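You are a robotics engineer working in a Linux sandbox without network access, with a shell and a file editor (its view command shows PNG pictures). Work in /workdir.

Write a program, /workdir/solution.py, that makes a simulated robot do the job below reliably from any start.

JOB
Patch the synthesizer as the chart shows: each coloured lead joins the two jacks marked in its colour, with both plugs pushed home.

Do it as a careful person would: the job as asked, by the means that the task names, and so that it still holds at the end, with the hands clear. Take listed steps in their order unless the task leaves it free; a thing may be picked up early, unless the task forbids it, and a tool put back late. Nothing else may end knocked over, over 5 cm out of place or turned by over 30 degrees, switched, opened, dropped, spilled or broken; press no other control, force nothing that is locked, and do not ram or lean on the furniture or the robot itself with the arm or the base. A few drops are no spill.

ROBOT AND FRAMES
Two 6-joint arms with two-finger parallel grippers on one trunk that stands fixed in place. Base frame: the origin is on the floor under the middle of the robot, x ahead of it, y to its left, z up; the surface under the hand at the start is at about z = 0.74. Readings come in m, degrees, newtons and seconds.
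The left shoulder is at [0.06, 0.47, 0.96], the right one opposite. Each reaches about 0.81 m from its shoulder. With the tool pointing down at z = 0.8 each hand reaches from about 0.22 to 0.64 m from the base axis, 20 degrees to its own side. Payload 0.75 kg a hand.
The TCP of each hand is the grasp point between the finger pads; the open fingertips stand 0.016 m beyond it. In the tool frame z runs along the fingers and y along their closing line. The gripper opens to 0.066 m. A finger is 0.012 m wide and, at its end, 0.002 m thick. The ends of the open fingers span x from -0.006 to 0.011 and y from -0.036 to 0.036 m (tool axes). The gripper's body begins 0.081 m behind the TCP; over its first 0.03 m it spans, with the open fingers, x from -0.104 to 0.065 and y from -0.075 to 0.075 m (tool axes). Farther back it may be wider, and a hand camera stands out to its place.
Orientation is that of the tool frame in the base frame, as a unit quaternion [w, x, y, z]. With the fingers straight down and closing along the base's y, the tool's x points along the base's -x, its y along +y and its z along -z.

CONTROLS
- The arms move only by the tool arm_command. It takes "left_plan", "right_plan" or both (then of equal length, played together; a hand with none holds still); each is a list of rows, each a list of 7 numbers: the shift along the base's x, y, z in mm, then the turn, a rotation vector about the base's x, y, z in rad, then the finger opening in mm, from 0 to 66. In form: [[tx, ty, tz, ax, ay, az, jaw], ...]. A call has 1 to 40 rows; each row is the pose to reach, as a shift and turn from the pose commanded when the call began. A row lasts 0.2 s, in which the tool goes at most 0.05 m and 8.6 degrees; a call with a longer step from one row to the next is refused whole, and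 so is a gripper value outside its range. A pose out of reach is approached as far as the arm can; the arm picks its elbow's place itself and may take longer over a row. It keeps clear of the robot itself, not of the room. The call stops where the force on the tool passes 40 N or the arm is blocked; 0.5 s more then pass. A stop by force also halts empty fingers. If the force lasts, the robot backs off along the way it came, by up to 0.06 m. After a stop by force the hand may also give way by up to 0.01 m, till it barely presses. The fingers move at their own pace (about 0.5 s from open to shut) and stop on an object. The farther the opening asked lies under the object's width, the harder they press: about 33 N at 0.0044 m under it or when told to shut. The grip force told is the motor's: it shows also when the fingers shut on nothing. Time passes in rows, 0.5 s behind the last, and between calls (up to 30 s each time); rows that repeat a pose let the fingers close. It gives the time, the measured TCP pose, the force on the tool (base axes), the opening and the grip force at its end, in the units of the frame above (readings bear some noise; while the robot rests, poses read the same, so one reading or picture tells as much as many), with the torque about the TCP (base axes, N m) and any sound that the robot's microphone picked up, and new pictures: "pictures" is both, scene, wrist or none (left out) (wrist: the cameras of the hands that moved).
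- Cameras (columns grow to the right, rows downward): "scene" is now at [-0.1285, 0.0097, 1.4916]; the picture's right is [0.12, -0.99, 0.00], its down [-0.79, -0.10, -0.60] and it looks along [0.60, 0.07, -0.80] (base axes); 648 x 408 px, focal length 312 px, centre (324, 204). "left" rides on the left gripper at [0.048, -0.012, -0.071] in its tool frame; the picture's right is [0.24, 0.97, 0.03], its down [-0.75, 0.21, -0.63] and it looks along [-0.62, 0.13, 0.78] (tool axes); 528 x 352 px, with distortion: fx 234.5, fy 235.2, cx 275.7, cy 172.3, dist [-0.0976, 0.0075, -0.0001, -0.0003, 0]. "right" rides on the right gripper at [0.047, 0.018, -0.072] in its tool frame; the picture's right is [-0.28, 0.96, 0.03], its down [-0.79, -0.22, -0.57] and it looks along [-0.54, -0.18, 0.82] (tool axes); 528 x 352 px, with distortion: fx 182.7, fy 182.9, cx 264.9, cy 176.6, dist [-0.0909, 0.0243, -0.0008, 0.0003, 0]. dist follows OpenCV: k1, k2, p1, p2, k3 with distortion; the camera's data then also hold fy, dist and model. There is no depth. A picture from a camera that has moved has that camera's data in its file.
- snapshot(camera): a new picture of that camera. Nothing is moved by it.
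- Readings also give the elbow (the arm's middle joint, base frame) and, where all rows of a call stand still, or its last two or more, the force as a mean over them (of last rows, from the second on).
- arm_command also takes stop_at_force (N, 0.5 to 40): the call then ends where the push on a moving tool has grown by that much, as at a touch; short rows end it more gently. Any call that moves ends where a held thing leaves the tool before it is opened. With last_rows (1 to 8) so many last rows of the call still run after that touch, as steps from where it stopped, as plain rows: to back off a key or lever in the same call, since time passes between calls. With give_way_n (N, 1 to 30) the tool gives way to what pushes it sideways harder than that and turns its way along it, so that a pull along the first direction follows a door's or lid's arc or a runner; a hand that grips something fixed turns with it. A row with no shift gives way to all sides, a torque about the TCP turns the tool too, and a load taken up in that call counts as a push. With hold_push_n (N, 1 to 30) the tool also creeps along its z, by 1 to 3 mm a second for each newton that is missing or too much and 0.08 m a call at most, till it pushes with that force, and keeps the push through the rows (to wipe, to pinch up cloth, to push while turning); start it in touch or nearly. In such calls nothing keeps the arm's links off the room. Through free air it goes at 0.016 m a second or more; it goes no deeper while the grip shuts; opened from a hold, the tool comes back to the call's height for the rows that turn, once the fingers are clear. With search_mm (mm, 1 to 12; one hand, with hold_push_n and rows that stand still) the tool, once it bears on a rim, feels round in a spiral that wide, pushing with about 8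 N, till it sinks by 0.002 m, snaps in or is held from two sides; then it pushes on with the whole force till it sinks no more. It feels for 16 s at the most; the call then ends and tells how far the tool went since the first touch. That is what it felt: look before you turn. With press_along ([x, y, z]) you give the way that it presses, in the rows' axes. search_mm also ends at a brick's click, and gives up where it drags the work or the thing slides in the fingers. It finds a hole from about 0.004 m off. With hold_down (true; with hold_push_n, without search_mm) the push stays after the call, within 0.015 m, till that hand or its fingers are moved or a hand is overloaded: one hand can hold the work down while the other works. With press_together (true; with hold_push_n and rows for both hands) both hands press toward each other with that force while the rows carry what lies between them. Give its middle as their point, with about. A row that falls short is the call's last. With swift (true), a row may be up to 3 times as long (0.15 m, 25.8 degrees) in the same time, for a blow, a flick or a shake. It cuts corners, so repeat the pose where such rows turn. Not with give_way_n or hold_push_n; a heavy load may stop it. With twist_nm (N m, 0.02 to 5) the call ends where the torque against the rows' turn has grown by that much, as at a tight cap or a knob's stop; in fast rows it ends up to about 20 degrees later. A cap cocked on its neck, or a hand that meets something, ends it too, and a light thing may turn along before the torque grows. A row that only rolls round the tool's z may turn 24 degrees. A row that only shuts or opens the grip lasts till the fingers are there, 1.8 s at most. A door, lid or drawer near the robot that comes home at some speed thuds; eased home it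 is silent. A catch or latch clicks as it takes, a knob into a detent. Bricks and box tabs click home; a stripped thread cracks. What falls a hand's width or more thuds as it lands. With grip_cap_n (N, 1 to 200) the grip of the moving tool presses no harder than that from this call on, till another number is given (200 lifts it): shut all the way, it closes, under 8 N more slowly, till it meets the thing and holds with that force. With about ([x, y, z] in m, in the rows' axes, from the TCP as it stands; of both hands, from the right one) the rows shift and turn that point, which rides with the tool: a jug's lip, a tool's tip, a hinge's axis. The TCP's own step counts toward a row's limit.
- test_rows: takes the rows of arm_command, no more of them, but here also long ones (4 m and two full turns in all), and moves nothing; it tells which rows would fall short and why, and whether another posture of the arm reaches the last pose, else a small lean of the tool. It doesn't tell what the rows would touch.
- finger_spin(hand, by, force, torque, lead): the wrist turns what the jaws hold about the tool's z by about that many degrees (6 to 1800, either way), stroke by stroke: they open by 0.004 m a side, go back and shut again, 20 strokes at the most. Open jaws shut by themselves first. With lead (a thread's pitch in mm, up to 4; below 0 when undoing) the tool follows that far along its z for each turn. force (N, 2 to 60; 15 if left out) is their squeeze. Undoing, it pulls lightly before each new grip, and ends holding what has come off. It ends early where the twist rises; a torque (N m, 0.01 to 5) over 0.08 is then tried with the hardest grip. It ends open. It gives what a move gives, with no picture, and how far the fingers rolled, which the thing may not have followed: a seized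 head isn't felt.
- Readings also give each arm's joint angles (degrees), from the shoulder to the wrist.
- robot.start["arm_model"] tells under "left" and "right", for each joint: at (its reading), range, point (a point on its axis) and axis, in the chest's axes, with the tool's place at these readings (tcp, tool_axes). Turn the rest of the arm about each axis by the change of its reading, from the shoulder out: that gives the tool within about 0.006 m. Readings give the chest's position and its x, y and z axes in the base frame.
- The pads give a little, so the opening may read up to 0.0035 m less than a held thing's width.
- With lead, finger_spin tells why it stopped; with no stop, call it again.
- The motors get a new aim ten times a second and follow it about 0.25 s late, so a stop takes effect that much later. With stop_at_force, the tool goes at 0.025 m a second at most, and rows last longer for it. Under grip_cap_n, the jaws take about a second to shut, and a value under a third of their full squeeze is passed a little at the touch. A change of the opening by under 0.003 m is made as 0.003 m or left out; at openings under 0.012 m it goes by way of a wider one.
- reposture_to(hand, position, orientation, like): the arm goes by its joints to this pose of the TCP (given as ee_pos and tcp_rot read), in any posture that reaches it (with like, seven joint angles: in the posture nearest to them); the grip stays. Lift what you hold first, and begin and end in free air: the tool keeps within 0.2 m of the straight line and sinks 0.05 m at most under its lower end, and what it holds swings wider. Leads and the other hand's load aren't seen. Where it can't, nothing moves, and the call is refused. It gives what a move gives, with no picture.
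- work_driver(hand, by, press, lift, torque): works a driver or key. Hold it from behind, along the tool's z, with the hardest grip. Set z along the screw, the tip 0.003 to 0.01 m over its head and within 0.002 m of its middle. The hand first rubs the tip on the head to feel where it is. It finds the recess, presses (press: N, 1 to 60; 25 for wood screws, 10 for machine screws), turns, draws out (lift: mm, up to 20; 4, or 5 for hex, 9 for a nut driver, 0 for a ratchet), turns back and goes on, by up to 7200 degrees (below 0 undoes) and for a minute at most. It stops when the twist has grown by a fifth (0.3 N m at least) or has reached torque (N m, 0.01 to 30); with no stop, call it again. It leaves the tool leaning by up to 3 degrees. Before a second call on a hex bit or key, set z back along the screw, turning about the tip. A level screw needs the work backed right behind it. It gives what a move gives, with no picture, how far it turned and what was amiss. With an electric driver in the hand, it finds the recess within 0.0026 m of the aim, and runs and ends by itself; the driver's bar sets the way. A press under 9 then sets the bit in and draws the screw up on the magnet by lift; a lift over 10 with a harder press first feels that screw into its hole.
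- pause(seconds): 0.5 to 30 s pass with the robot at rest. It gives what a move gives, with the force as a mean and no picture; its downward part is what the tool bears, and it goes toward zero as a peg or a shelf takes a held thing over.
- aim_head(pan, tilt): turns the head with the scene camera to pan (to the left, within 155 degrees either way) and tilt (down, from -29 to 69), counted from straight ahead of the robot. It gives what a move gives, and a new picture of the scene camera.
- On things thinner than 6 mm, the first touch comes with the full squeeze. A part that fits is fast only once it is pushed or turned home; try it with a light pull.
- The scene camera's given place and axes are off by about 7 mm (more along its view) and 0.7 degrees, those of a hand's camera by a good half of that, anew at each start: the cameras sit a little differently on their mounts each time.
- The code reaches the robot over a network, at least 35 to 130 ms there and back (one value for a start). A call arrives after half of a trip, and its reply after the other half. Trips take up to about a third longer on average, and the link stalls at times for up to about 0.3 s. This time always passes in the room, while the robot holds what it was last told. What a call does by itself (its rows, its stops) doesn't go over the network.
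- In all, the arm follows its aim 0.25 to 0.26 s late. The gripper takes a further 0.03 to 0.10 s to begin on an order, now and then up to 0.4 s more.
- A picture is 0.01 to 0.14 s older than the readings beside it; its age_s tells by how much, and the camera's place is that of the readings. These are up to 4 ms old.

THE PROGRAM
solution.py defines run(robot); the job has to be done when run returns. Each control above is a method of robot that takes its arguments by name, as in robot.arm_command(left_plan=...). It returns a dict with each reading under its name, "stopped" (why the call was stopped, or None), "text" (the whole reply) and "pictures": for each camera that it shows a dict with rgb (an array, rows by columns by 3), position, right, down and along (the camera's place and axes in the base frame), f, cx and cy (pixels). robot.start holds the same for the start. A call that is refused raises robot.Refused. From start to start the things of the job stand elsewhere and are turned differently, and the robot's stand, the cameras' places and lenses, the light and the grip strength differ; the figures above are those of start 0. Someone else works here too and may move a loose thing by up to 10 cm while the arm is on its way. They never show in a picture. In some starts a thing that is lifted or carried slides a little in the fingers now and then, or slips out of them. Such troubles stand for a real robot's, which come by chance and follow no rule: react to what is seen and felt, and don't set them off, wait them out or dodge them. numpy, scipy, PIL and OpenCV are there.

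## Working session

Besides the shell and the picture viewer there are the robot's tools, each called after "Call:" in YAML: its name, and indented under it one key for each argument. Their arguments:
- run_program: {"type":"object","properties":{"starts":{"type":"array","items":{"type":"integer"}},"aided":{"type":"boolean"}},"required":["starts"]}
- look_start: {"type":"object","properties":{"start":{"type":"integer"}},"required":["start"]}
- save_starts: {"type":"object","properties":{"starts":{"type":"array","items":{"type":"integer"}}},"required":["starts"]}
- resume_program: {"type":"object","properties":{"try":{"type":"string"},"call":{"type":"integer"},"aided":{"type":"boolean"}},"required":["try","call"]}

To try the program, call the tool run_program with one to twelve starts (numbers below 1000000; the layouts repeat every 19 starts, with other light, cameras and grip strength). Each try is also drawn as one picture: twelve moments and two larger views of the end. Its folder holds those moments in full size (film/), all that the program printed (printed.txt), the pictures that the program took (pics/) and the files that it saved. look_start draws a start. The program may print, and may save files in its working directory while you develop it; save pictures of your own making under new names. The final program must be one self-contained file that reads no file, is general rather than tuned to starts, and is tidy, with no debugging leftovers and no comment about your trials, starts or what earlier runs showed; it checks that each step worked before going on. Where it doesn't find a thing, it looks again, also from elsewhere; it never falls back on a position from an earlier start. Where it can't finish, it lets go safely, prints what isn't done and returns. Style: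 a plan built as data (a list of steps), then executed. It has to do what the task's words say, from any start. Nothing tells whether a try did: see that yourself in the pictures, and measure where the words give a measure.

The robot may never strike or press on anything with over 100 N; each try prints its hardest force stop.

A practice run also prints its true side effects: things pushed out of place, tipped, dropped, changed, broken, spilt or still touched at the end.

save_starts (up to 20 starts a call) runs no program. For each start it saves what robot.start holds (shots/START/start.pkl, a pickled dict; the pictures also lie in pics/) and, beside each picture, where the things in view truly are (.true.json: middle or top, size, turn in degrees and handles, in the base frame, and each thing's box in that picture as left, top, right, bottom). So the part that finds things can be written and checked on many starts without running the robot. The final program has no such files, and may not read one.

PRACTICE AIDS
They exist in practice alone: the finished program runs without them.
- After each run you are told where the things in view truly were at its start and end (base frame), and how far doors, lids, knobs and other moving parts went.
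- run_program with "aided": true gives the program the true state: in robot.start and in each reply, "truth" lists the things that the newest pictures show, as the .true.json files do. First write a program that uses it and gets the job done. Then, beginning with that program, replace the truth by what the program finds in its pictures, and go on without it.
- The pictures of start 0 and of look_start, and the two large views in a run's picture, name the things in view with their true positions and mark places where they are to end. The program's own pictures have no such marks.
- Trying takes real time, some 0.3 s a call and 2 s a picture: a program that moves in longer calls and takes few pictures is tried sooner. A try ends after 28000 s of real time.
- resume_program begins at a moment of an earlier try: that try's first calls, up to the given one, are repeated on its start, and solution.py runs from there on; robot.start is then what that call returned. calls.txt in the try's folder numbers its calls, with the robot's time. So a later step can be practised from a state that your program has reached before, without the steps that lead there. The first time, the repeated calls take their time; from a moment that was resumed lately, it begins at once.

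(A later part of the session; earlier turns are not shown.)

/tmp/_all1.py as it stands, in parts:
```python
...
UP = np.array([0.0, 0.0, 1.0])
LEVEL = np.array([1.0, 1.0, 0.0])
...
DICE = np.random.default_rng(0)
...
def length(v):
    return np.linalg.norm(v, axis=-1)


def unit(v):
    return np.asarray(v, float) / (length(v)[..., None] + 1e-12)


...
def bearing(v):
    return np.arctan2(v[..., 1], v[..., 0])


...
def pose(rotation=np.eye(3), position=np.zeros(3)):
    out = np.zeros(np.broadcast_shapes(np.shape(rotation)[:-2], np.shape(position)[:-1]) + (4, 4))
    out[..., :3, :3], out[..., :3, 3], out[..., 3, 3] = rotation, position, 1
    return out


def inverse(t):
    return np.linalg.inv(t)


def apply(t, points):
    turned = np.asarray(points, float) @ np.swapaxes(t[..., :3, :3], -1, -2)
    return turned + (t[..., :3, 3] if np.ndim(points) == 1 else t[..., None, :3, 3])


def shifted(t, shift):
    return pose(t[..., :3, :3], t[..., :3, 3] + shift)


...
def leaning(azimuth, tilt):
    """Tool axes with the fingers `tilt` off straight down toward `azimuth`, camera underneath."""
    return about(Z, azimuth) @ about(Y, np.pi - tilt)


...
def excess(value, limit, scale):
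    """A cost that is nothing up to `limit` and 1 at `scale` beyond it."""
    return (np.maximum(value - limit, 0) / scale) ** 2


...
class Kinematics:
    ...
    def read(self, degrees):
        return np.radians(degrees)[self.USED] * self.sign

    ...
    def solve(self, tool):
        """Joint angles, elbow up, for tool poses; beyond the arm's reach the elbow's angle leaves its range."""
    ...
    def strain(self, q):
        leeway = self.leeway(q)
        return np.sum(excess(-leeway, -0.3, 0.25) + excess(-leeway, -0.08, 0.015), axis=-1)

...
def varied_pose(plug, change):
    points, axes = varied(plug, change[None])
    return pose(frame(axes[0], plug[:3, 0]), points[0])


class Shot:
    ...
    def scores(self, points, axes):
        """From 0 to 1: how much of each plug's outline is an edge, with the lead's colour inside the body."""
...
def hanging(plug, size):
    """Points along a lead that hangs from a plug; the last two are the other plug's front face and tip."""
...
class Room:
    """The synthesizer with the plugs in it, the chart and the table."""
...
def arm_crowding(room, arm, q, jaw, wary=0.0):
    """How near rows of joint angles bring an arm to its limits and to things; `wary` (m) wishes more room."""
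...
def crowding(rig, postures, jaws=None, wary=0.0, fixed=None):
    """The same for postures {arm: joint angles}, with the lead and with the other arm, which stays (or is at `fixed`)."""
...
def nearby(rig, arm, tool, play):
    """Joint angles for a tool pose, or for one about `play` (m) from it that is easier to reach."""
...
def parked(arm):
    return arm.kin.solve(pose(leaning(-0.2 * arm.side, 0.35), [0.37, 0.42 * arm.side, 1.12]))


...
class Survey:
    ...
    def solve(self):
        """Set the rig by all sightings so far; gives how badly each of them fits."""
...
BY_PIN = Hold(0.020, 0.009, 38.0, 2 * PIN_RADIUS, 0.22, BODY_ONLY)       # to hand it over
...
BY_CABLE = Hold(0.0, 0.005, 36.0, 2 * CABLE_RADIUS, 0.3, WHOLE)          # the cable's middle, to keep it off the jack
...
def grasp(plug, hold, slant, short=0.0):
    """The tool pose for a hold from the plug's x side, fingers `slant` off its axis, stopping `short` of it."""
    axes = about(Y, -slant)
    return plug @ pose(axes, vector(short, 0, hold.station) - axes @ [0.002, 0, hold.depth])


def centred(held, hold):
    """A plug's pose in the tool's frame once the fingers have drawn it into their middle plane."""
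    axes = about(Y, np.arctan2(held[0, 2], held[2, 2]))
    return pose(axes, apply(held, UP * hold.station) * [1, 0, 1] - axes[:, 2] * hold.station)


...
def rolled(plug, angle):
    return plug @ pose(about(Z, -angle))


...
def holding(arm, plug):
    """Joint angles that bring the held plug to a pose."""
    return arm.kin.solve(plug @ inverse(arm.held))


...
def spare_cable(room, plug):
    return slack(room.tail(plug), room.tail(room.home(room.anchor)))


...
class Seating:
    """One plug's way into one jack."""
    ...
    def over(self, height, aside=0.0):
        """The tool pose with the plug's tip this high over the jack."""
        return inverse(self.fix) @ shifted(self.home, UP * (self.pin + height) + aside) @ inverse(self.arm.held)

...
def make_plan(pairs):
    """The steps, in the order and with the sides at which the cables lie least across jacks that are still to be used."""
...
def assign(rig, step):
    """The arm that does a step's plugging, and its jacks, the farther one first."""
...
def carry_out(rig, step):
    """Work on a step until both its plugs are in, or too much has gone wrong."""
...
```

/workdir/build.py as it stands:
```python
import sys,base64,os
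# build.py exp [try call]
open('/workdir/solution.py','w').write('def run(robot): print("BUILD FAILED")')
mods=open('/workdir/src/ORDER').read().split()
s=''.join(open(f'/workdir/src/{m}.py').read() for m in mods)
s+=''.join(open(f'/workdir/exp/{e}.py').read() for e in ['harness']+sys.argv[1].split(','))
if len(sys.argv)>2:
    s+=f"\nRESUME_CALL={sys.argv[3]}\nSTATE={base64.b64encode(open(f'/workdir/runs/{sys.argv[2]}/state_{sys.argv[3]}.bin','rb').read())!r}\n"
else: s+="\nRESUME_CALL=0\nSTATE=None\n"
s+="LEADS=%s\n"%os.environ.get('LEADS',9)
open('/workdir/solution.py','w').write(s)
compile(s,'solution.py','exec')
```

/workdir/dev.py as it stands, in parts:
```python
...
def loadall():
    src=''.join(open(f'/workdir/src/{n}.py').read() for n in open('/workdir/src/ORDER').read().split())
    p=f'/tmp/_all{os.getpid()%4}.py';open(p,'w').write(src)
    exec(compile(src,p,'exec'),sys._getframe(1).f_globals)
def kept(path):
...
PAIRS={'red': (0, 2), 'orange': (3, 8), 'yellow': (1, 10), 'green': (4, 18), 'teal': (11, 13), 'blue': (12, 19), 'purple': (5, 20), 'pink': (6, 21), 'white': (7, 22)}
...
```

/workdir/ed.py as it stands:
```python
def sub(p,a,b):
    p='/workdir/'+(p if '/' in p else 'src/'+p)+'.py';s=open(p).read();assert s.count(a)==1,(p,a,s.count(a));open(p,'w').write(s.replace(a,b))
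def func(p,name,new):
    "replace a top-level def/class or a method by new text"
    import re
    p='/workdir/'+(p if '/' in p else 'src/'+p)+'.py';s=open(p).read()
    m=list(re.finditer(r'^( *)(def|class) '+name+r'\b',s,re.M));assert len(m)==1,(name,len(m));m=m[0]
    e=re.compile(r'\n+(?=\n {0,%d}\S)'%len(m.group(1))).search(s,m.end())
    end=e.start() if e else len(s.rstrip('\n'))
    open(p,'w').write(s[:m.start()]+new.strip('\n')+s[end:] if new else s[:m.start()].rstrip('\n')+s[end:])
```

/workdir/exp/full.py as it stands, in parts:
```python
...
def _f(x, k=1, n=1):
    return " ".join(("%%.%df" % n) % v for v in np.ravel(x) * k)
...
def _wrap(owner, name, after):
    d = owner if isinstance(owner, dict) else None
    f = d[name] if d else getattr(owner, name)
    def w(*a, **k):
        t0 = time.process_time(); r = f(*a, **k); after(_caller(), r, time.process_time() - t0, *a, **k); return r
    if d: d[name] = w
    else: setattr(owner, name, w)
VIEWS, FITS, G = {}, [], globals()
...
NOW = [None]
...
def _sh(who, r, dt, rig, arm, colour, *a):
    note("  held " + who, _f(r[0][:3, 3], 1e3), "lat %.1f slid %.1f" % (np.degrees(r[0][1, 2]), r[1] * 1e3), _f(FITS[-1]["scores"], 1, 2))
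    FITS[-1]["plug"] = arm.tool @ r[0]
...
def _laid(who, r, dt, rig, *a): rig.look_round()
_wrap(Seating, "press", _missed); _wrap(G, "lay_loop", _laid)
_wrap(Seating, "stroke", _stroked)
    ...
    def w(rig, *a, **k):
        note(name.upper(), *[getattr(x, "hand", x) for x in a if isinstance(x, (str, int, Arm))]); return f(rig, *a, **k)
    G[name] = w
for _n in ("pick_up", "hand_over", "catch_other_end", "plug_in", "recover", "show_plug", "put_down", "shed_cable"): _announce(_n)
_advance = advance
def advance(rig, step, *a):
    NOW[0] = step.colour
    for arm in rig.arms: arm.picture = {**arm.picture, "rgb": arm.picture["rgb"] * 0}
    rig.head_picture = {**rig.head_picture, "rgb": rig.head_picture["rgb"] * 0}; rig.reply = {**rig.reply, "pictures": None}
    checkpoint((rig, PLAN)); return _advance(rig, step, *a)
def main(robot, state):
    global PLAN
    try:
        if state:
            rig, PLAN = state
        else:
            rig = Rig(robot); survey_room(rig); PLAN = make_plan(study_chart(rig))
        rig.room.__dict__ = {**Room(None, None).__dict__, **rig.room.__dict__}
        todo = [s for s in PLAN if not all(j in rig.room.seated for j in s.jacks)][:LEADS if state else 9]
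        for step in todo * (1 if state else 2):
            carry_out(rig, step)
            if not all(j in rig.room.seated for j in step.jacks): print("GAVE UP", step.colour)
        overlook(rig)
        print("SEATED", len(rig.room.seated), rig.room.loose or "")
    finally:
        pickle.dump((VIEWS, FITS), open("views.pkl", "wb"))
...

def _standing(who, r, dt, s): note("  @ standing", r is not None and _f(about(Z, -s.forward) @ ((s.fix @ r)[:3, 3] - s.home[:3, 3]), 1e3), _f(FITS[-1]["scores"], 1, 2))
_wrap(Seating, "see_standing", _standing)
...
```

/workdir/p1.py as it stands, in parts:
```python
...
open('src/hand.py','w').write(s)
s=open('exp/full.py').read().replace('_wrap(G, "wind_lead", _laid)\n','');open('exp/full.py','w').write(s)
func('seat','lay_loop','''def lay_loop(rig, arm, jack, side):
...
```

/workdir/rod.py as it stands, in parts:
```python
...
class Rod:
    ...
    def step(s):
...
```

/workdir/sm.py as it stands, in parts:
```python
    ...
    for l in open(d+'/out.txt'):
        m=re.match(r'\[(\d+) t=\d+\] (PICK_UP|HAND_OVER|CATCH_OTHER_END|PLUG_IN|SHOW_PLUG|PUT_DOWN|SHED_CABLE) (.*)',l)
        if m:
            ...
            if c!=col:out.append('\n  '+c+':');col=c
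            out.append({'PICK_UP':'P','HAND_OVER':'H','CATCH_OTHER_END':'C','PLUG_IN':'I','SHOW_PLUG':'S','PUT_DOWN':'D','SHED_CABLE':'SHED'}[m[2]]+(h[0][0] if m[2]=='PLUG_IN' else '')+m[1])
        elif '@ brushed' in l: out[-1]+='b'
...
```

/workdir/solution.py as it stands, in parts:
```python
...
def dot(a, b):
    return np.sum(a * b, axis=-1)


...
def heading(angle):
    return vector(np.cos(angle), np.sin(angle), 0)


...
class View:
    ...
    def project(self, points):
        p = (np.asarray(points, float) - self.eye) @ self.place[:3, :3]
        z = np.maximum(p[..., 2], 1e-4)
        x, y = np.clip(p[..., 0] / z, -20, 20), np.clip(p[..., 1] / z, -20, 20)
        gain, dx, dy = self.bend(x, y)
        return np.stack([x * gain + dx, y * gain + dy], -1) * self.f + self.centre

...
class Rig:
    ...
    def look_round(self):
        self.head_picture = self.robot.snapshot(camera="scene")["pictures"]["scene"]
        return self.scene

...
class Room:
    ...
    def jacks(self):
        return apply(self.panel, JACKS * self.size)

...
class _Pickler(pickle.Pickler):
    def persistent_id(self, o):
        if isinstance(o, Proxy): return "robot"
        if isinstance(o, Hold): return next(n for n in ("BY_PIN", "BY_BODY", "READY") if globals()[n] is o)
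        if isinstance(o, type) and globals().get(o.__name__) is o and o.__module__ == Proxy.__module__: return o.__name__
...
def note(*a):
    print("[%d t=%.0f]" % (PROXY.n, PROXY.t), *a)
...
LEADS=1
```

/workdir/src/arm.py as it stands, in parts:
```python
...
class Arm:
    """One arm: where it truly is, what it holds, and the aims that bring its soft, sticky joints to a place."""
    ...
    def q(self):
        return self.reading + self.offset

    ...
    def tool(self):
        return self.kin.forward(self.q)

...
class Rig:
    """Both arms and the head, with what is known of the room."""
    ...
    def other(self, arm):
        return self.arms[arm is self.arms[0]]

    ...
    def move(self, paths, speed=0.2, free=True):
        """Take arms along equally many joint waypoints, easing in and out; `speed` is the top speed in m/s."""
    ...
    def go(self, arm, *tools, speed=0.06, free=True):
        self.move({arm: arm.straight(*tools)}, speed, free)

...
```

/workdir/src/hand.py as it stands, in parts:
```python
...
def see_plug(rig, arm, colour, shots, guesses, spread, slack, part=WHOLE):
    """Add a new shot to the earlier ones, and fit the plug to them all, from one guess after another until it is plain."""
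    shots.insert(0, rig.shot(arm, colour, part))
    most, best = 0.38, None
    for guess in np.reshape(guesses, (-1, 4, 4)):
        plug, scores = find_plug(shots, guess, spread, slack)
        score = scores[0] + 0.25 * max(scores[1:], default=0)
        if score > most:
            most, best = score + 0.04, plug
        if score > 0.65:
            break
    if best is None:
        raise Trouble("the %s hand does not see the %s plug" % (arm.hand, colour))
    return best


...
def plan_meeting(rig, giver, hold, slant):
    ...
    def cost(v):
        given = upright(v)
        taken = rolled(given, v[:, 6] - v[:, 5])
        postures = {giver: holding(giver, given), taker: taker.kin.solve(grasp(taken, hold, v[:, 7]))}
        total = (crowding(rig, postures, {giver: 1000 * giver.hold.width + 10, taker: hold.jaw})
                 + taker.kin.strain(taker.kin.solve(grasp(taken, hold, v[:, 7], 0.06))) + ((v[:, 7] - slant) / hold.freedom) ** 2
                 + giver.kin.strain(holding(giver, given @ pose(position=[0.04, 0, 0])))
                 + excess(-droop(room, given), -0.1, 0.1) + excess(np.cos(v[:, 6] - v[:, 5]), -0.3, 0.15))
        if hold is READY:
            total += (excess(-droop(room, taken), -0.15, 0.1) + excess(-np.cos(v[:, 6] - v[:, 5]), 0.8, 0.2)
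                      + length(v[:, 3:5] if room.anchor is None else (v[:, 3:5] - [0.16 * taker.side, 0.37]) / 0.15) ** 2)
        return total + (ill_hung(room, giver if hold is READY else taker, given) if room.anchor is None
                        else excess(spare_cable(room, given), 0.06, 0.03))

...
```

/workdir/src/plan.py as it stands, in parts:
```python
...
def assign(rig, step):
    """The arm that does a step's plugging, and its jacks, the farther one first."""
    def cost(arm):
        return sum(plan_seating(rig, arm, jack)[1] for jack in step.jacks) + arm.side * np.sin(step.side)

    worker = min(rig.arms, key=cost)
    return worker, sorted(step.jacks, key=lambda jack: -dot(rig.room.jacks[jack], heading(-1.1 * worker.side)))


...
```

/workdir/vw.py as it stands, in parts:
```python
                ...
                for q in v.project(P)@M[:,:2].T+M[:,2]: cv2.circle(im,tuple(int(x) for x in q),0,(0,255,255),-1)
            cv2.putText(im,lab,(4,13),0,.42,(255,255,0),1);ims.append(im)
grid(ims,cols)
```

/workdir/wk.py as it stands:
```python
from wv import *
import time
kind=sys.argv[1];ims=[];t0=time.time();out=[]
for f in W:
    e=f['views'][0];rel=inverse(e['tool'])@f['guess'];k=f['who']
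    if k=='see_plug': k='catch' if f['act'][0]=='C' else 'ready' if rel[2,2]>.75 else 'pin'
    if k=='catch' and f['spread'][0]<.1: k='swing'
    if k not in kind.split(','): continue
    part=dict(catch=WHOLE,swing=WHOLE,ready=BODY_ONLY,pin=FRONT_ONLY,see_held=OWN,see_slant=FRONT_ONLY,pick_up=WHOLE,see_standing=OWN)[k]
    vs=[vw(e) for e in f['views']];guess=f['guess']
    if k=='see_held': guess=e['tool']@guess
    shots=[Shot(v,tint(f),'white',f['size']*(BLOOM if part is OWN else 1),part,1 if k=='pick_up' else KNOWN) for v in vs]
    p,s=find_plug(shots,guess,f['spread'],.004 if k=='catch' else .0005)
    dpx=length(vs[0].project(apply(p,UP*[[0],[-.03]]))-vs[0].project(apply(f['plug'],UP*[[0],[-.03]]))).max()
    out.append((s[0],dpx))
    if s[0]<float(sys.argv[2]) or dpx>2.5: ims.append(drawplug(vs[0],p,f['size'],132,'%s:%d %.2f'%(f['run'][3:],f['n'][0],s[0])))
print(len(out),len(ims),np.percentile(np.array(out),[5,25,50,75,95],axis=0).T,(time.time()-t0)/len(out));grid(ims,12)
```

```bash
cd /workdir && cat > mock.py <<'E'
import os; os.environ['OPENBLAS_NUM_THREADS']='1'
from dev import *; loadall(); import time
G=globals();LOG=[];POSES={}
def _caller(d=2):
    f=sys._getframe(d)
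    while f.f_code.co_name in("feasible","<lambda>","<genexpr>","go","<listcomp>"): f=f.f_back
    return f.f_code.co_name
_min=minimise
def minimise(*a,**k):
    r=_min(*a,**k);LOG.append((_caller(),r[1],r[0]));return r
def _move(rig,paths,*a,**k):
    for arm,p in paths.items(): arm.reading=np.array(p[-1])-arm.offset;arm.opening=arm.opening if arm.hold else arm.jaw/1000
Rig.move=_move;Rig.call=lambda *a,**k:{};Rig.check_holds=lambda s:0;Rig.fix_aim=lambda s,a:0
def _grip(rig,arm,jaw): arm.jaw=float(jaw);arm.opening=jaw/1000
Rig.grip=_grip
class S: pass
def _shot(rig,arm,*a,**k): s=S();s.view=arm.view;return s
Rig.shot=_shot
def close_on(rig,arm,hold,plug,*a): arm.jaw=0.;arm.opening=hold.width-.001;arm.hold,arm.held=hold,centred(inverse(arm.tool)@plug,hold)
def see_plug(rig,arm,colour,shots,g,spread,*a): return varied_pose(np.reshape(g,(-1,4,4))[0],DICE.normal(size=5)*np.array(spread)*.4)
def see_slant(*a): pass
def watch_swing(rig,arm,c,p): return p,0
def trace_cable(s,p,way): return p+way*DICE.uniform(-.03,.03)+np.linspace(-1,1,11)[:,None]*way*DICE.normal()*.005,.8
def withdraw(rig,arm,n):
    for _ in range(n): rig.move({arm:[nearby(rig,arm,shifted(arm.tool,0.028*unit(UP-arm.tool[:3,2]*LEVEL*0.8)),0.003)]})
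def pick_up(rig,colour,worker):
    rig.move({a:[parked(a)] for a in rig.arms});h=rig.other(worker)
    t=pose(leaning(-.3*h.side,.4),[.42,.36*h.side,1.13]);rig.move({h:[h.kin.solve(t)]})
    close_on(rig,h,BY_PIN,t@inverse(grasp(pose(),BY_PIN,1.4)))
Seating.take_aim=lambda s:(s.rig.go(s.arm,s.over(.04),s.over(-s.pin)),POSES.__setitem__((s.colour,s.rig.room.anchor is not None),([a.tool for a in s.rig.arms],s.home)),True)[-1];Seating.find_hole=lambda s:True;Seating.push_home=lambda s,e:True
def print(*a): LOG.append(('!'+' '.join(map(str,a[1:])),0,0))
import builtins
def rigs():
    out={}
    for d in sorted(glob.glob('/workdir/runs/0[23]*_start*')):
        if os.path.exists(d+'/state_74.bin'): out[int(d.split('start')[1])%19]=d+'/state_74.bin'
    return out
def Step(*a): return a
_Step=namedtuple("Step","colour jacks side");Step=_Step
if __name__=='__main__':
    R=rigs();builtins.print(sorted(R));plan=make_plan(PAIRS);ab=dict(plan_meeting='M',plan_take='t',plan_waiting='W',take_cable='C',lay_cable='L',travel='v',hang_anew='HANG')
    for n in map(int,sys.argv[2:]):
        rig=kept(R[n])[0];rig.retries=0;rig.room.__dict__={**Room(None,None).__dict__,**rig.room.__dict__};t0=time.time()
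        builtins.print('layout',n,rig.room.panel[:3,3].round(2),round(float(np.degrees(bearing(rig.room.panel[:3,0])))))
        for st in plan:
            LOG.clear();w=assign(rig,st)[0];carry_out(rig,st)
            tools,home=POSES.get((st.colour,True),([pose()]*2,pose()));d=tools[w.side>0][:3,3]-home[:3,3]
            builtins.print('  ',st.colour[:3],w.hand[0],'d%.0f h%.0f'%(length(d[:2])*100,d[2]*100),' '.join(k if k[0]=='!' else '%s%.0f'%(ab[k],c) for k,c,v in LOG if k[0]=='!' or k in ab and c>float(sys.argv[1])))
        builtins.print('   cpu',round(time.time()-t0))
E
(python mock.py 4 1 6 7 > /tmp/m1.txt 2>&1 &) ; python mock.py 4 9 10 11; sleep 5; cat /tmp/m1.txt
```

```text
[0, 1, 2, 3, 4, 5, 6, 7, 8, 9, 10, 11, 12, 13, 14, 15, 16, 17, 18]
layout 9 [0.47 0.1  0.79] -5
   whi r d11 h11 M12 t37 t27 t15
   pin l d11 h10 M12
   pur l d10 h10 M12 t9 t4
   blu l d11 h10 M12 t13 t6 t12
   tea l d11 h11 M13 t57 t209 !no posture of the arms was found HANG14
   gre l d11 h11 M13 L5
   ora l d11 h11 M12
   yel l d10 h10 M12 t33 t10
   red l d11 h11 M13 t4 L5
   cpu 41
layout 10 [0.39 0.04 0.81] -3
   whi r d11 h11 M12 t10 t10
   pin l d10 h11 M12 t52 t46 t46
   pur l d10 h11 M12
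   blu l d11 h11 M13 t4 t18 t15
   tea l d11 h11 M13 t17 t96 !no posture of the arms was found HANG14
   gre l d11 h11 M12 L5
   ora l d11 h11 M12 t5
   yel l d11 h11 M12 t19 t292 !no posture of the arms was found HANG11 t11 t21 t22
   red l d11 h11 M12 t47 t55 t50
   cpu 33
layout 11 [0.37 0.04 0.8 ] 2
   whi r d8 h9 M12 t41 t40 t38 v5 L4
   pin l d10 h10 M12 t5 !the right arm cannot go straight there
   pur l d10 h11 M12 v7
   blu l d10 h11 M12
   tea l d11 h11 M12 t49 t41 t27
   gre l d11 h11 M12 t57 t308 !no posture of the arms was found HANG16 L6
   ora l d11 h11 M12 t17 t163 !no posture of the arms was found HANG15
   yel l d11 h11 M12 t13
   red l d11 h11 M12 t8 t13
   cpu 34
```

```bash
cd /workdir && cat /tmp/m1.txt; grep -h "opt plan_catch" runs/036_start*/out.txt | awk '{print $5}' | sort -n | awk '{a[NR]=$1}END{print a[int(NR*.25)],a[int(NR*.5)],a[int(NR*.75)],a[int(NR*.9)],a[int(NR*.97)]}'; grep -h "opt plan_meeting" runs/036_start25/out.txt | head -8; cat > m2.py <<'E'
exec(open('mock.py').read().split("if __name__")[0])
R=rigs();plan=make_plan(PAIRS)
rig=kept(R[10])[0];rig.retries=0
_pt=plan_take
def plan_take(rig,arm,plug,hold,slant):
    try: r=_pt(rig,arm,plug,hold,slant)
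    finally:
        k,c,v=LOG[-1];q=arm.kin.solve(grasp(rolled(plug,v[0]),hold,v[1],np.array([0,.05])))
        if c>8: builtins.print(round(c),v,plug[:3,3],plug[:3,2],arm.kin.strain(q),crowding(rig,{arm:q},{arm:hold.jaw}),arm_crowding(rig.room,arm,q,38),q[0])
    return r
for st in plan[:5]: carry_out(rig,st)
builtins.print([(k,round(c),v) for k,c,v in LOG if k=='plan_meeting'][:4])
E
python m2.py
```

```text
[0, 1, 2, 3, 4, 5, 6, 7, 8, 9, 10, 11, 12, 13, 14, 15, 16, 17, 18]
layout 1 [0.41 0.05 0.8 ] -7
   whi r d11 h11 M12
   pin l d11 h11 M12
   pur l d11 h11 M14
   blu l d11 h11 M14 t12
   tea l d11 h11 M12 t6 t21 t20
   gre l d11 h11 M12 t15 t13 t17 L4
   ora l d11 h11 M12
   yel l d11 h11 M12
   red l d11 h11 M12 t6
   cpu 36
layout 6 [0.44 0.03 0.8 ] 1
   whi r d7 h8 M14 L6
   pin r d7 h8 M12 t9 t5
   pur l d10 h11 M12
   blu l d10 h11 M12 t15 t17 t10
   tea l d11 h11 M12 t38 t18 t9
   gre l d11 h11 M12 L5
   ora l d11 h11 M12
   yel l d11 h11 M12 t13
   red l d11 h11 M12 t4 t14 t27
   cpu 43
layout 7 [0.43 0.1  0.79] 8
   whi r d8 h9 M12 t39 t120 !no posture of the arms was found HANG12 t17 t11 t12 v8 L4
   pin l d10 h10 M12
   pur l d10 h10 M12 t22 t44 t51
   blu l d10 h11 M12 t7 t5 v5
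   tea l d11 h11 M12 t15
   gre l d11 h11 M12 t32 t71 !no posture of the arms was found HANG14 L5
   ora l d11 h11 M12
   yel l d11 h11 M12 t19
   red l d11 h11 M12
   cpu 40
1.1 1.4 1.8 2.3 13.8
[90 t=125]   opt plan_meeting 0.4 0.34 0.18 1.19 -0.07 0.19 1.42 -0.44 0.39 cpu 0.2
[141 t=186]   opt plan_meeting 0.2 0.29 0.11 0.95 -0.01 -0.01 1.74 -0.81 0.40 cpu 0.2
[233 t=318]   opt plan_meeting 0.0 0.44 0.01 1.19 0.09 0.22 -1.38 1.27 1.25 cpu 0.2
[243 t=336]   opt plan_meeting 0.8 0.34 0.15 1.18 -0.06 0.20 1.39 -0.63 0.37 cpu 0.2
[295 t=398]   opt plan_meeting 0.3 0.27 0.10 0.93 -0.00 -0.00 1.84 -0.73 0.41 cpu 0.2
[349 t=478]   opt plan_meeting 0.0 0.37 -0.04 1.19 0.16 0.30 -1.35 1.28 1.25 cpu 0.3
[359 t=499]   opt plan_meeting 1.2 0.33 0.16 1.18 -0.03 0.19 1.32 -0.73 0.36 cpu 0.3
[412 t=562]   opt plan_meeting 0.0 0.30 0.06 0.95 -0.00 0.00 1.75 -0.77 0.40 cpu 0.3
[('plan_meeting', 12, array([ 0.3482, -0.1914,  1.194 ,  0.0539,  0.1599, -1.3191,  0.5425,  0.3869])), ('plan_meeting', 0, array([ 0.1584, -0.1819,  0.9636, -0.1609,  0.3697, -0.7783,  1.6856,  0.4004])), ('plan_meeting', 12, array([ 0.3785,  0.1748,  1.1944, -0.0497,  0.1791,  1.3127, -0.5391,  0.4867])), ('plan_meeting', 0, array([ 0.2916,  0.0594,  0.9743,  0.1592,  0.3737,  0.5611, -1.9239,  0.4   ]))]
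```

```bash
cd /workdir && sed -i 's/for st in plan\[:5\]: carry_out(rig,st)/for st in plan: carry_out(rig,st)/; s/^builtins.print(\[(k,round(c),v).*/builtins.print([(round(c),v.round(2).tolist()) for k,c,v in LOG if k=="plan_take"])/' m2.py && python m2.py
```

```text
12 [0.1444 1.3896] [0.3706 0.2303 0.9247] [ 0.  0. -1.] [10.0795  0.4393] [10.0795  0.9772] [10.0795  0.9772] [ 1.1009  1.0337  0.9414  2.4092  0.2916 -2.4665]
10 [-0.0241  1.4553] [0.3702 0.2309 0.923 ] [-0.0645 -0.046  -0.9969] [9.1335 0.4596] [9.1335 0.8029] [9.1335 0.8029] [ 1.1067  1.0315  0.9545  2.4828  0.2932 -2.4867]
17 [-0.3156  1.2449] [0.3825 0.2239 0.9258] [ 0.0682  0.1407 -0.9877] [13.917   0.8346] [13.9402  1.2001] [13.9402  1.2001] [ 1.185   1.0425  0.9272 -2.45    0.29    2.5226]
18 [-0.0245  1.2289] [0.3817 0.2247 0.9249] [ 0.0317  0.1796 -0.9832] [16.7659  0.9402] [16.766   1.0689] [16.766   1.0689] [ 1.1905  1.0483  0.9152 -2.3962  0.2895  2.5281]
13 [-0.1134  1.3952] [0.4004 0.2178 0.9285] [-0.1069  0.0409 -0.9934] [9.7704 0.2317] [10.4746  0.9472] [10.4746  0.9472] [ 1.0626  1.033   0.936   2.43    0.2922 -2.3681]
10 [-0.0136  1.4068] [0.4014 0.2159 0.9258] [-0.1499  0.0406 -0.9879] [8.3203 0.2549] [9.1251 1.0135] [9.1251 1.0135] [ 1.0629  1.0292  0.9503  2.4607  0.2935 -2.357 ]
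[(1, [0.01, 0.39]), (2, [-0.2, 1.35]), (2, [-0.13, 1.24]), (0, [-0.01, 1.23]), (2, [0.15, 0.4]), (0, [0.07, 1.13]), (1, [-0.01, 0.49]), (2, [0.2, 1.36]), (2, [0.18, 1.25]), (1, [0.04, 1.24]), (1, [0.01, 0.4]), (6, [0.25, 0.74]), (1, [-0.12, 1.19]), (1, [-0.0, 0.41]), (3, [0.18, 1.36]), (4, [0.03, 1.29]), (2, [0.03, 1.34]), (1, [-0.08, 0.4]), (1, [-0.01, 1.08]), (0, [-0.0, 0.41]), (4, [0.17, 1.35]), (3, [0.07, 1.28]), (1, [0.02, 1.32]), (0, [0.02, 0.39]), (1, [0.04, 1.35]), (1, [-0.05, 0.36]), (2, [0.2, 1.36]), (3, [0.04, 1.29]), (1, [0.05, 1.33]), (0, [-0.02, 0.41]), (0, [0.01, 1.25]), (0, [0.02, 0.36]), (12, [0.14, 1.39]), (7, [0.01, 1.39]), (10, [-0.02, 1.46]), (0, [-0.02, 0.37]), (1, [-0.04, 1.06]), (2, [-0.01, 0.41]), (3, [0.3, 1.21]), (5, [-0.06, 1.27]), (2, [-0.01, 1.28]), (1, [-0.12, 0.38]), (0, [0.0, 1.29]), (0, [0.01, 0.4]), (5, [0.17, 1.36]), (17, [-0.32, 1.24]), (18, [-0.02, 1.23]), (1, [-0.1, 0.35]), (0, [-0.04, 1.18]), (1, [-0.01, 0.42]), (4, [0.23, 1.26]), (13, [-0.11, 1.4]), (10, [-0.01, 1.41]), (0, [-0.0, 0.41]), (0, [-0.07, 1.17])]
```

```bash
cd /workdir && python - <<'E'
from ed import *
func('hand','ill_hung','''
def ill_hung(room, catcher, plugs):
    """The cost of a lead's end hanging other than just clear of the panel, where it might fall off the table or is hard to catch."""
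    ends = hanging(plugs, room.size)[:, -2]
    local = apply(inverse(room.panel), ends)
    return (excess(-local[:, 0], 0.04, 0.04) + excess(-ends[:, 0], -0.38, 0.04) + ((local[:, 2] - 0.12) / 0.02) ** 2
            + excess(length(ends - catcher.kin.shoulder), 0.68, 0.03))
''')
E
(python mock.py 4 1 6 7 0 2 > /tmp/m1.txt 2>&1 &) ; python mock.py 4 9 10 11 3 4; sleep 15; cat /tmp/m1.txt
```

```text
[0, 1, 2, 3, 4, 5, 6, 7, 8, 9, 10, 11, 12, 13, 14, 15, 16, 17, 18]
layout 9 [0.47 0.1  0.79] -5
   whi r d11 h11 
   pin l d10 h10 
   pur l d10 h10 t7
   blu l d11 h11 v4
   tea l d11 h11 
   gre l d11 h10 t4 L5
   ora l d11 h11 t12
   yel l d11 h10 t17
   red l d11 h10 L5
   cpu 38
layout 10 [0.39 0.04 0.81] -3
   whi r d11 h11 t9 t5
   pin l d10 h11 
   pur l d10 h11 
   blu l d10 h11 
   tea l d11 h11 v5
   gre l d11 h11 L5
   ora l d11 h11 
   yel l d11 h11 
   red l d11 h11 t4
   cpu 40
layout 11 [0.37 0.04 0.8 ] 2
   whi r d8 h9 t5 L5
   pin l d10 h10 
   pur l d10 h11 v6
   blu l d10 h11 
   tea l d11 h11 
   gre l d11 h11 L5
   ora l d11 h11 
   yel l d10 h11 
   red l d11 h11 
   cpu 41
layout 3 [0.49 0.02 0.81] -14
   whi r d11 h11 
   pin r d11 h11 
   pur r d11 h11 t8 !the left arm cannot go straight there
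   blu l d11 h11 M4
   tea l d11 h11 t5
   gre l d11 h11 t8 L5
   ora l d11 h11 
   yel l d11 h11 M5 t5
   red l d11 h11 M4 t7 t9
   cpu 40
layout 4 [0.47 0.02 0.8 ] -4
   whi r d11 h11 
   pin r d11 h11 
   pur r d11 h11 
   blu l d10 h11 v5
   tea l d11 h11 t5 v6
   gre l d11 h11 L6
   ora l d11 h11 
   yel l d11 h11 
   red l d11 h11 t5
   cpu 40
[0, 1, 2, 3, 4, 5, 6, 7, 8, 9, 10, 11, 12, 13, 14, 15, 16, 17, 18]
layout 1 [0.41 0.05 0.8 ] -7
   whi r d11 h11 t4
   pin l d10 h11 v6
   pur l d10 h11 
   blu l d11 h11 
   tea l d11 h11 
   gre l d11 h11 L5
   ora l d11 h11 
   yel l d11 h11 
   red l d11 h11 
   cpu 38
layout 6 [0.44 0.03 0.8 ] 1
   whi r d7 h8 v8 L5
   pin r d7 h8 
   pur l d10 h11 
   blu l d10 h11 v11
   tea l d11 h11 
   gre l d11 h11 L6
   ora l d11 h11 
   yel l d11 h11 
   red l d11 h11 
   cpu 41
layout 7 [0.43 0.1  0.79] 8
   whi r d8 h9 v6 L4
   pin l d10 h10 v7
   pur l d10 h10 t5 t5
   blu l d10 h11 
   tea l d11 h11 
   gre l d11 h11 t8 L5
   ora l d11 h11 t7
   yel l d11 h11 
   red l d11 h11 t10
   cpu 39
layout 0 [0.51 0.09 0.8 ] -4
   whi r d11 h11 
   pin l d10 h10 
   pur l d10 h10 
   blu l d10 h11 !the left arm cannot go straight there t9
   tea l d11 h11 M4
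   gre l d11 h11 t15 L4
   ora l d11 h10 
   yel l d11 h11 t8
   red l d12 h11 M4 W12 L11 v6
   cpu 44
layout 2 [0.44 0.14 0.81] 4
   whi l d10 h10 
   pin l d10 h10 t5
   pur l d10 h11 
   blu l d10 h11 
   tea l d11 h11 
   gre l d10 h11 L5
   ora l d11 h11 W5
   yel l d10 h11 t4 L4
   red l d12 h11 W14 L13 v8
   cpu 41
```

```bash
cd /workdir && python - <<'E'
from ed import *
sub('plan','''    """The arm that does a step's plugging, and its jacks, the farther one first."""''','''    """The arm that does a step's plugging, and its jacks: first the one toward the other arm."""''')
sub('plan','-dot(rig.room.jacks[jack], heading(-1.1 * worker.side)))','rig.room.jacks[jack, 1] * worker.side)')
sub('hand','else excess(spare_cable(room, given), 0.06, 0.03))','else excess(spare_cable(room, given), 0.06, 0.03) + (length(v[:, :3] - place) / 0.08) ** 2)')
sub('exp/harness','("BY_PIN", "BY_BODY", "READY")','("BY_PIN", "BY_BODY", "READY", "BY_CABLE")')
sub('exp/full','_wrap(G, "lay_loop", _laid)','_wrap(G, "take_cable", _laid); _wrap(Seating, "take_aim", lambda who, r, dt, s: s.rig.room.anchor is not None and LEADS < 9 and s.rig.look_round())')
sub('exp/full','r[1] * 1e3), _f(FITS','-1 if r[1] is None else r[1] * 1e3), _f(FITS')
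sub('exp/full','"put_down", "shed_cable")','"put_down", "shed_cable", "take_cable", "lay_cable", "hang_anew")')
sub('exp/full','''            rig, PLAN = state
''','''            rig, PLAN = state; rig.retries = 0; PLAN = make_plan({s.colour: s.jacks for s in PLAN})
''')
sub('exp/full','[:LEADS if state else 9]','[:LEADS]')
sub('exp/full','''    NOW[0] = step.colour
''','''    NOW[0] = step.colour
    if TROUBLES[0] >= LIMIT: raise Exception("too many troubles")
''')
sub('exp/full','''def _standing(who, r, dt, s): note(''','''def _standing(who, r, dt, s): FITS[-1]["plug"] = s.arm.tool @ FITS[-1]["plug"]; note(''')
open('exp/full.py','a').write('''
TROUBLES = [0]
_wrap(G, "recover", lambda *a: TROUBLES.__setitem__(0, TROUBLES[0] + 1))
def _traced(who, r, dt, shot, p, way):
    VIEWS[PROXY.n]["trace"] = r[0]; note("  trace %.2f" % r[1], _f(r[0][5] - p[5], 1e3))
_wrap(G, "trace_cable", _traced)
''')
s=open('build.py').read().replace('''s+="LEADS=%s\\n"%os.environ.get('LEADS',9)''','''s+="LEADS=%s\\nLIMIT=%s\\n"%(os.environ.get('LEADS',9),os.environ.get('LIMIT',12))''');open('build.py','w').write(s)
s=open('sm.py').read().replace('SHED_CABLE) (.*)','SHED_CABLE|TAKE_CABLE|LAY_CABLE|HANG_ANEW|UNPLUG) (.*)').replace("'SHED_CABLE':'SHED'","'SHED_CABLE':'SHED','TAKE_CABLE':'T','LAY_CABLE':'L','HANG_ANEW':'HANG','UNPLUG':'U'");open('sm.py','w').write(s)
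s=open('vw.py').read().replace("            cv2.putText(im,lab,(4,13)","            if 'trace' in e:\n                for q in v.project(e['trace'])@M[:,:2].T+M[:,2]: cv2.circle(im,tuple(int(x) for x in q),0,(0,255,255),-1)\n            cv2.putText(im,lab,(4,13)");open('vw.py','w').write(s)
E
grep -n "who" exp/full.py | grep -n "_caller(4)"; python wk.py catch,swing 0.42; LEADS=2 LIMIT=4 python build.py full && tail -3 solution.py; (python mock.py 6 5 8 12 13 > /tmp/m1.txt 2>&1 &) ; python mock.py 6 14 15 16 17 18 | grep -v "h[0-9]* $"; cat /tmp/m1.txt | grep -v "h[0-9]* $"
```

```text
2:18:    VIEWS[PROXY.n] = dict(who=who if who != "shot" else _caller(4), cam=arm.hand if arm else "scene", place=v.place, tool=arm.tool if arm else None, jaw=arm.opening if arm else 0, colour=NOW[0],
199 92 [[ 0.1257  0.3362  0.8718  0.9718  1.181 ]
 [ 0.035   0.0775  0.6195  8.2217 32.8894]] 0.4223829178354848
STATE=None
LEADS=2
LIMIT=4
[0, 1, 2, 3, 4, 5, 6, 7, 8, 9, 10, 11, 12, 13, 14, 15, 16, 17, 18]
layout 14 [0.48 0.02 0.81] -4
   pin r d11 h11 t11
   cpu 38
layout 15 [0.38 0.13 0.79] -13
   cpu 38
layout 16 [0.44 0.04 0.79] 10
   tea l d11 h11 t14
   cpu 38
layout 17 [0.44 0.07 0.81] 1
   pin l d10 h10 t7 !the right arm cannot go straight there
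   pur l d10 h10 t25 t7
   blu l d10 h10 !the left arm cannot go straight there
   cpu 37
layout 18 [0.44 0.16 0.81] 10
   red l d12 h11 W14 L12 v7
   cpu 35
[0, 1, 2, 3, 4, 5, 6, 7, 8, 9, 10, 11, 12, 13, 14, 15, 16, 17, 18]
layout 5 [0.39 0.02 0.79] 14
   pin l d9 h10 v8
   tea l d11 h10 t10
   cpu 37
layout 8 [0.42 0.1  0.79] -9
   cpu 33
layout 12 [ 0.41 -0.02  0.81] -13
   pur r d11 h11 !the right arm cannot go straight there t7
   blu l d10 h11 v10
   gre r d11 h11 t10
   yel l d11 h11 t16
   cpu 33
layout 13 [0.45 0.09 0.8 ] 2
   pin l d10 h10 t11 !the right arm cannot go straight there !the right arm cannot go straight there
   tea l d11 h10 t9
   cpu 39
```

View /workdir/v/a.png

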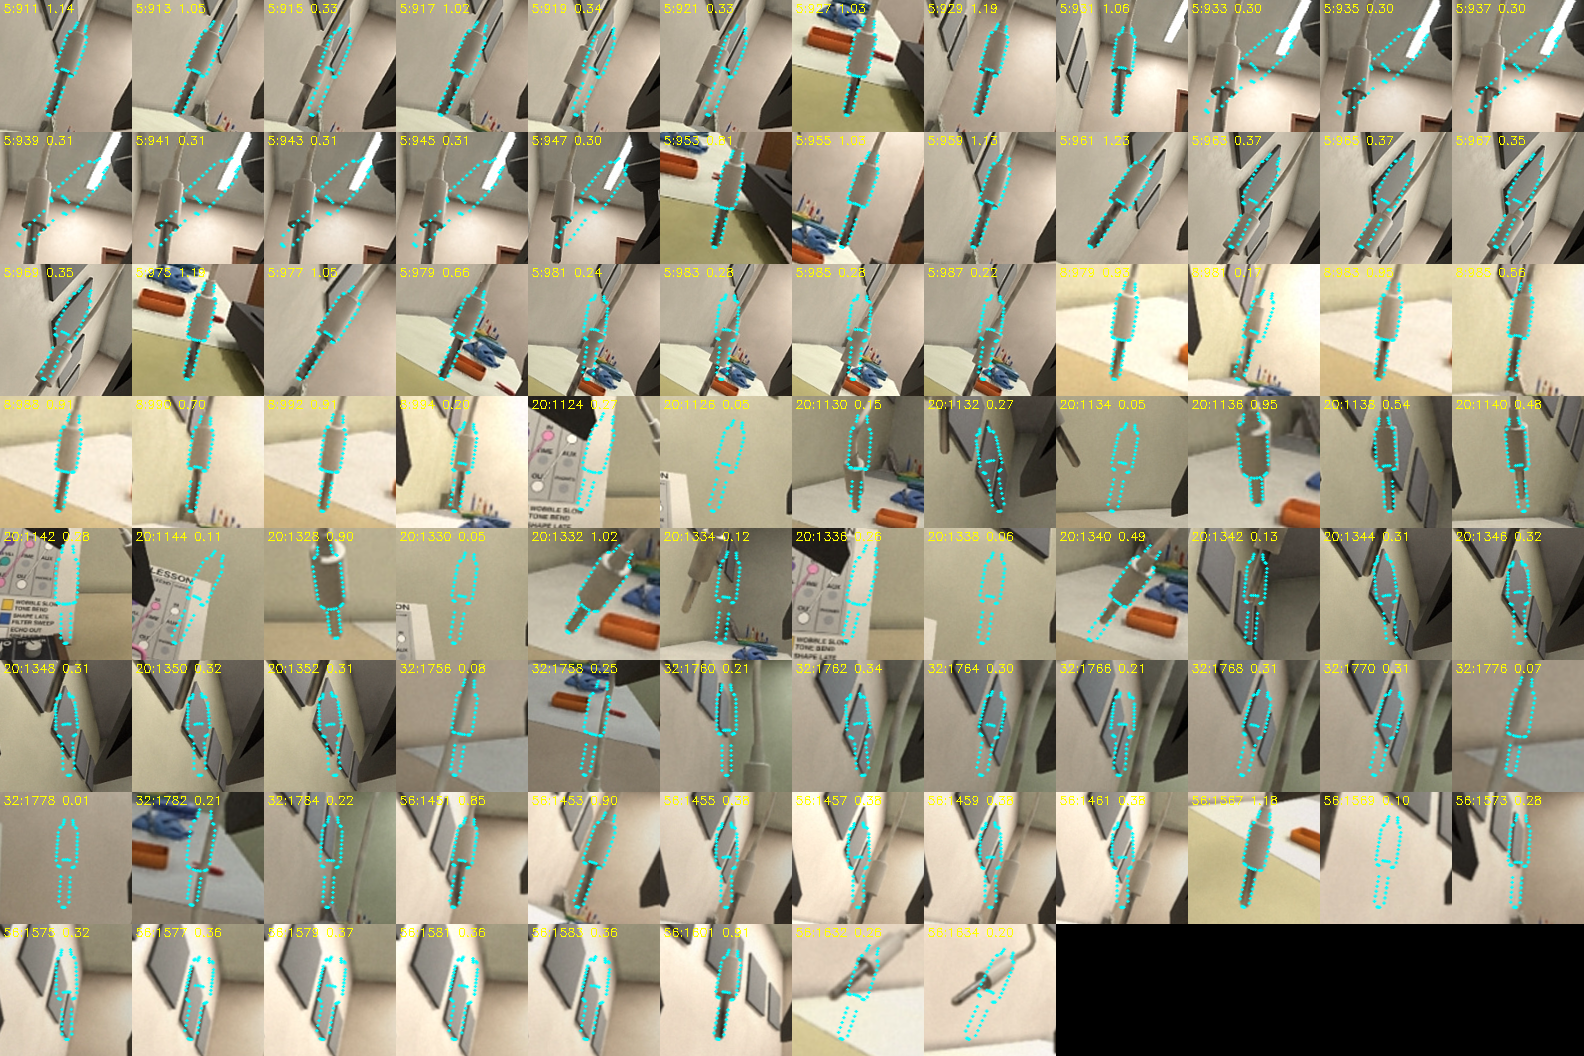

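```bash
cd /workdir && python - <<'E'
from ed import *
sub('hand','most, best = 0.38, None','most, best = 0.46, None')
sub('hand','score = scores[0] + 0.25 * max','score = scores[0] + 0.2 * max')
sub('hand','if score > 0.65:','if score > 0.75:')
E
cat > m2.py <<'E'
exec(open('mock.py').read().split("if __name__")[0])
R=rigs();plan=make_plan(PAIRS)
_st=Arm.straight
def st(arm,*t):
    try: return _st(arm,*t)
    except Trouble:
        builtins.print(_caller(),arm.q.round(2),[arm.kin.solve(x).round(2) for x in t]);raise
Arm.straight=st
_pt=plan_take;Q=[]
def plan_take(rig,arm,plug,hold,slant):
    if hold is BY_CABLE: Q.append(arm.q*[arm.side,1,1,arm.side,1,arm.side])
    return _pt(rig,arm,plug,hold,slant)
for n in map(int,sys.argv[1:]):
  rig=kept(R[n])[0];rig.retries=0
  for s in plan[:6]: carry_out(rig,s)
builtins.print(np.array(Q).round(2)[:12]);builtins.print(np.array([v for k,c,v in LOG if k=='take_cable']).round(2)[:6])
E
(python m2.py 17 12 > /tmp/m1.txt &); python m2.py 13 3; sleep 2; cat /tmp/m1.txt
```

```text
Traceback (most recent call last):
  File "/workdir/m2.py", line 15, in <module>
    for s in plan[:6]: carry_out(rig,s)
                       ~~~~~~~~~^^^^^^^
  File "/tmp/_all2.py", line 2144, in carry_out
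    rig.room.lead, failures, (worker, jacks) = step.colour, Counter(), assign(rig, step)
                                                                       ~~~~~~^^^^^^^^^^^
  File "/tmp/_all2.py", line 2089, in assign
    worker = min(rig.arms, key=cost)
  File "/tmp/_all2.py", line 2087, in cost
    return sum(plan_seating(rig, arm, jack)[1] for jack in step.jacks) + arm.side * np.sin(step.side)
           ~~~^^^^^^^^^^^^^^^^^^^^^^^^^^^^^^^^^^^^^^^^^^^^^^^^^^^^^^^^
  File "/tmp/_all2.py", line 2087, in <genexpr>
    return sum(plan_seating(rig, arm, jack)[1] for jack in step.jacks) + arm.side * np.sin(step.side)
               ~~~~~~~~~~~~^^^^^^^^^^^^^^^^
  File "/tmp/_all2.py", line 1824, in plan_seating
    room, wish = rig.room, -0.9 * arm.side + 0.5 * np.sin(2.1 * rig.room.tries[jack])
                                                                ^^^^^^^^^^^^^^
AttributeError: 'Room' object has no attribute 'tries'
Traceback (most recent call last):
  File "/workdir/m2.py", line 15, in <module>
    for s in plan[:6]: carry_out(rig,s)
                       ~~~~~~~~~^^^^^^^
  File "/tmp/_all3.py", line 2144, in carry_out
    rig.room.lead, failures, (worker, jacks) = step.colour, Counter(), assign(rig, step)
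                                                                       ~~~~~~^^^^^^^^^^^
  File "/tmp/_all3.py", line 2089, in assign
    worker = min(rig.arms, key=cost)
  File "/tmp/_all3.py", line 2087, in cost
    return sum(plan_seating(rig, arm, jack)[1] for jack in step.jacks) + arm.side * np.sin(step.side)
           ~~~^^^^^^^^^^^^^^^^^^^^^^^^^^^^^^^^^^^^^^^^^^^^^^^^^^^^^^^^
  File "/tmp/_all3.py", line 2087, in <genexpr>
    return sum(plan_seating(rig, arm, jack)[1] for jack in step.jacks) + arm.side * np.sin(step.side)
               ~~~~~~~~~~~~^^^^^^^^^^^^^^^^
  File "/tmp/_all3.py", line 1824, in plan_seating
    room, wish = rig.room, -0.9 * arm.side + 0.5 * np.sin(2.1 * rig.room.tries[jack])
                                                                ^^^^^^^^^^^^^^
AttributeError: 'Room' object has no attribute 'tries'
```

```bash
cd /workdir && sed -i 's/rig=kept(R\[n\])\[0\];rig.retries=0/rig=kept(R[n])[0];rig.retries=0;rig.room.__dict__={**Room(None,None).__dict__,**rig.room.__dict__}/' m2.py; (python m2.py 17 12 > /tmp/m1.txt &); python m2.py 13 3; sleep 2; head -n -12 /tmp/m1.txt
```

```text
[[-0.74  0.6   2.31 -2.5   1.44 -2.61]
 [-0.64  0.63  2.18 -2.55  1.35 -2.64]
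 [-1.14  0.58  1.87  2.54  0.84 -2.19]
 [-1.26  0.7   1.91  2.61  1.15 -2.26]
 [-1.25  0.67  2.03  2.59  1.24 -2.29]
 [-1.14  0.62  1.79  2.62  0.75 -2.18]
 [-0.81  0.67  2.16 -2.53  1.42 -2.62]
 [-1.34  0.67  2.07  2.48  1.41 -2.48]
 [-1.29  0.62  2.21  2.55  1.42 -2.41]
 [-1.3   0.77  1.83  2.28  1.38 -2.24]
 [-1.28  0.65  2.06  2.36  1.36 -2.23]
 [-1.06  0.53  1.91  2.55  0.82 -2.21]]
[[ 0.23  0.02  1.   -0.11  0.31  0.96 -1.33  1.34]
 [ 0.32 -0.02  1.    0.09  0.29 -1.11  1.18  1.34]
 [ 0.38  0.12  1.02  0.09  0.15 -1.31  0.77  1.35]
 [ 0.3   0.13  1.    0.19  0.18 -1.31  0.75  1.33]
 [ 0.3   0.1   1.01  0.27  0.26 -0.91  0.7   1.34]
 [ 0.36  0.15  1.01  0.16  0.19 -1.7   0.89  1.31]]
take [-1.17  0.63  0.82 -0.16  1.66 -0.08] [array([-1.18,  0.76,  0.6 , -0.13,  1.81, -0.08]), array([-1.18,  0.89,  0.37, -0.13,  1.9 , -0.1 ])]
[[-1.36  0.58  2.13  2.54  1.25 -2.33]
 [-1.13  0.46  2.03  2.5   0.84 -2.15]
 [-1.13  0.5   1.91  2.51  0.75 -2.13]
 [-1.28  0.66  2.    2.61  1.2  -2.3 ]
 [-1.37  0.68  1.93  2.29  1.27 -2.16]
 [-1.14  0.56  1.81  2.57  0.7  -2.16]
```

```bash
cd /workdir && python - <<'E'
from ed import *
sub('hand','''                 + taker.kin.strain(taker.kin.solve(grasp(taken, hold, v[:, 7], 0.06))) + ((v[:, 7] - slant) / hold.freedom) ** 2
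                 + giver.kin.strain(holding(giver, given @ pose(position=[0.04, 0, 0])))
''','''                 + sum(taker.kin.strain(taker.kin.solve(grasp(taken, hold, v[:, 7], short))) for short in (-0.012, 0.06))
                 + giver.kin.strain(holding(giver, given @ pose(position=[0.04, 0, 0]))) + ((v[:, 7] - slant) / hold.freedom) ** 2
''')
sub('hand','0.68, 0.03))','0.69, 0.03))')
E
(python mock.py 6 17 12 13 > /tmp/m1.txt 2>&1 &) ; python mock.py 6 0 3 9 | grep -v "h[0-9]* $"; sleep 3; cat /tmp/m1.txt | grep -v "h[0-9]* $"; LEADS=2 LIMIT=4 python build.py full
```

```text
[0, 1, 2, 3, 4, 5, 6, 7, 8, 9, 10, 11, 12, 13, 14, 15, 16, 17, 18]
layout 0 [0.51 0.09 0.8 ] -4
   red l d12 h11 W10 L11
   cpu 39
layout 3 [0.49 0.02 0.81] -14
   whi r d11 h11 t7
   tea l d11 h11 !the left arm cannot go straight there
   cpu 40
layout 9 [0.47 0.1  0.79] -5
   pin l d10 h10 !the left arm cannot go straight there
   cpu 38
[0, 1, 2, 3, 4, 5, 6, 7, 8, 9, 10, 11, 12, 13, 14, 15, 16, 17, 18]
layout 17 [0.44 0.07 0.81] 1
   cpu 38
layout 12 [ 0.41 -0.02  0.81] -13
   pur r d11 h11 t9
   cpu 37
layout 13 [0.45 0.09 0.8 ] 2
   blu l d10 h11 t7
   yel l d11 h11 t6
   cpu 39
```

```bash
cd /workdir && sed -i '$d' m2.py && (python m2.py 9 9 3 > /tmp/m1.txt &); python m2.py 3 9 14; sleep 3; cat /tmp/m1.txt
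```

```text
(no output)
```

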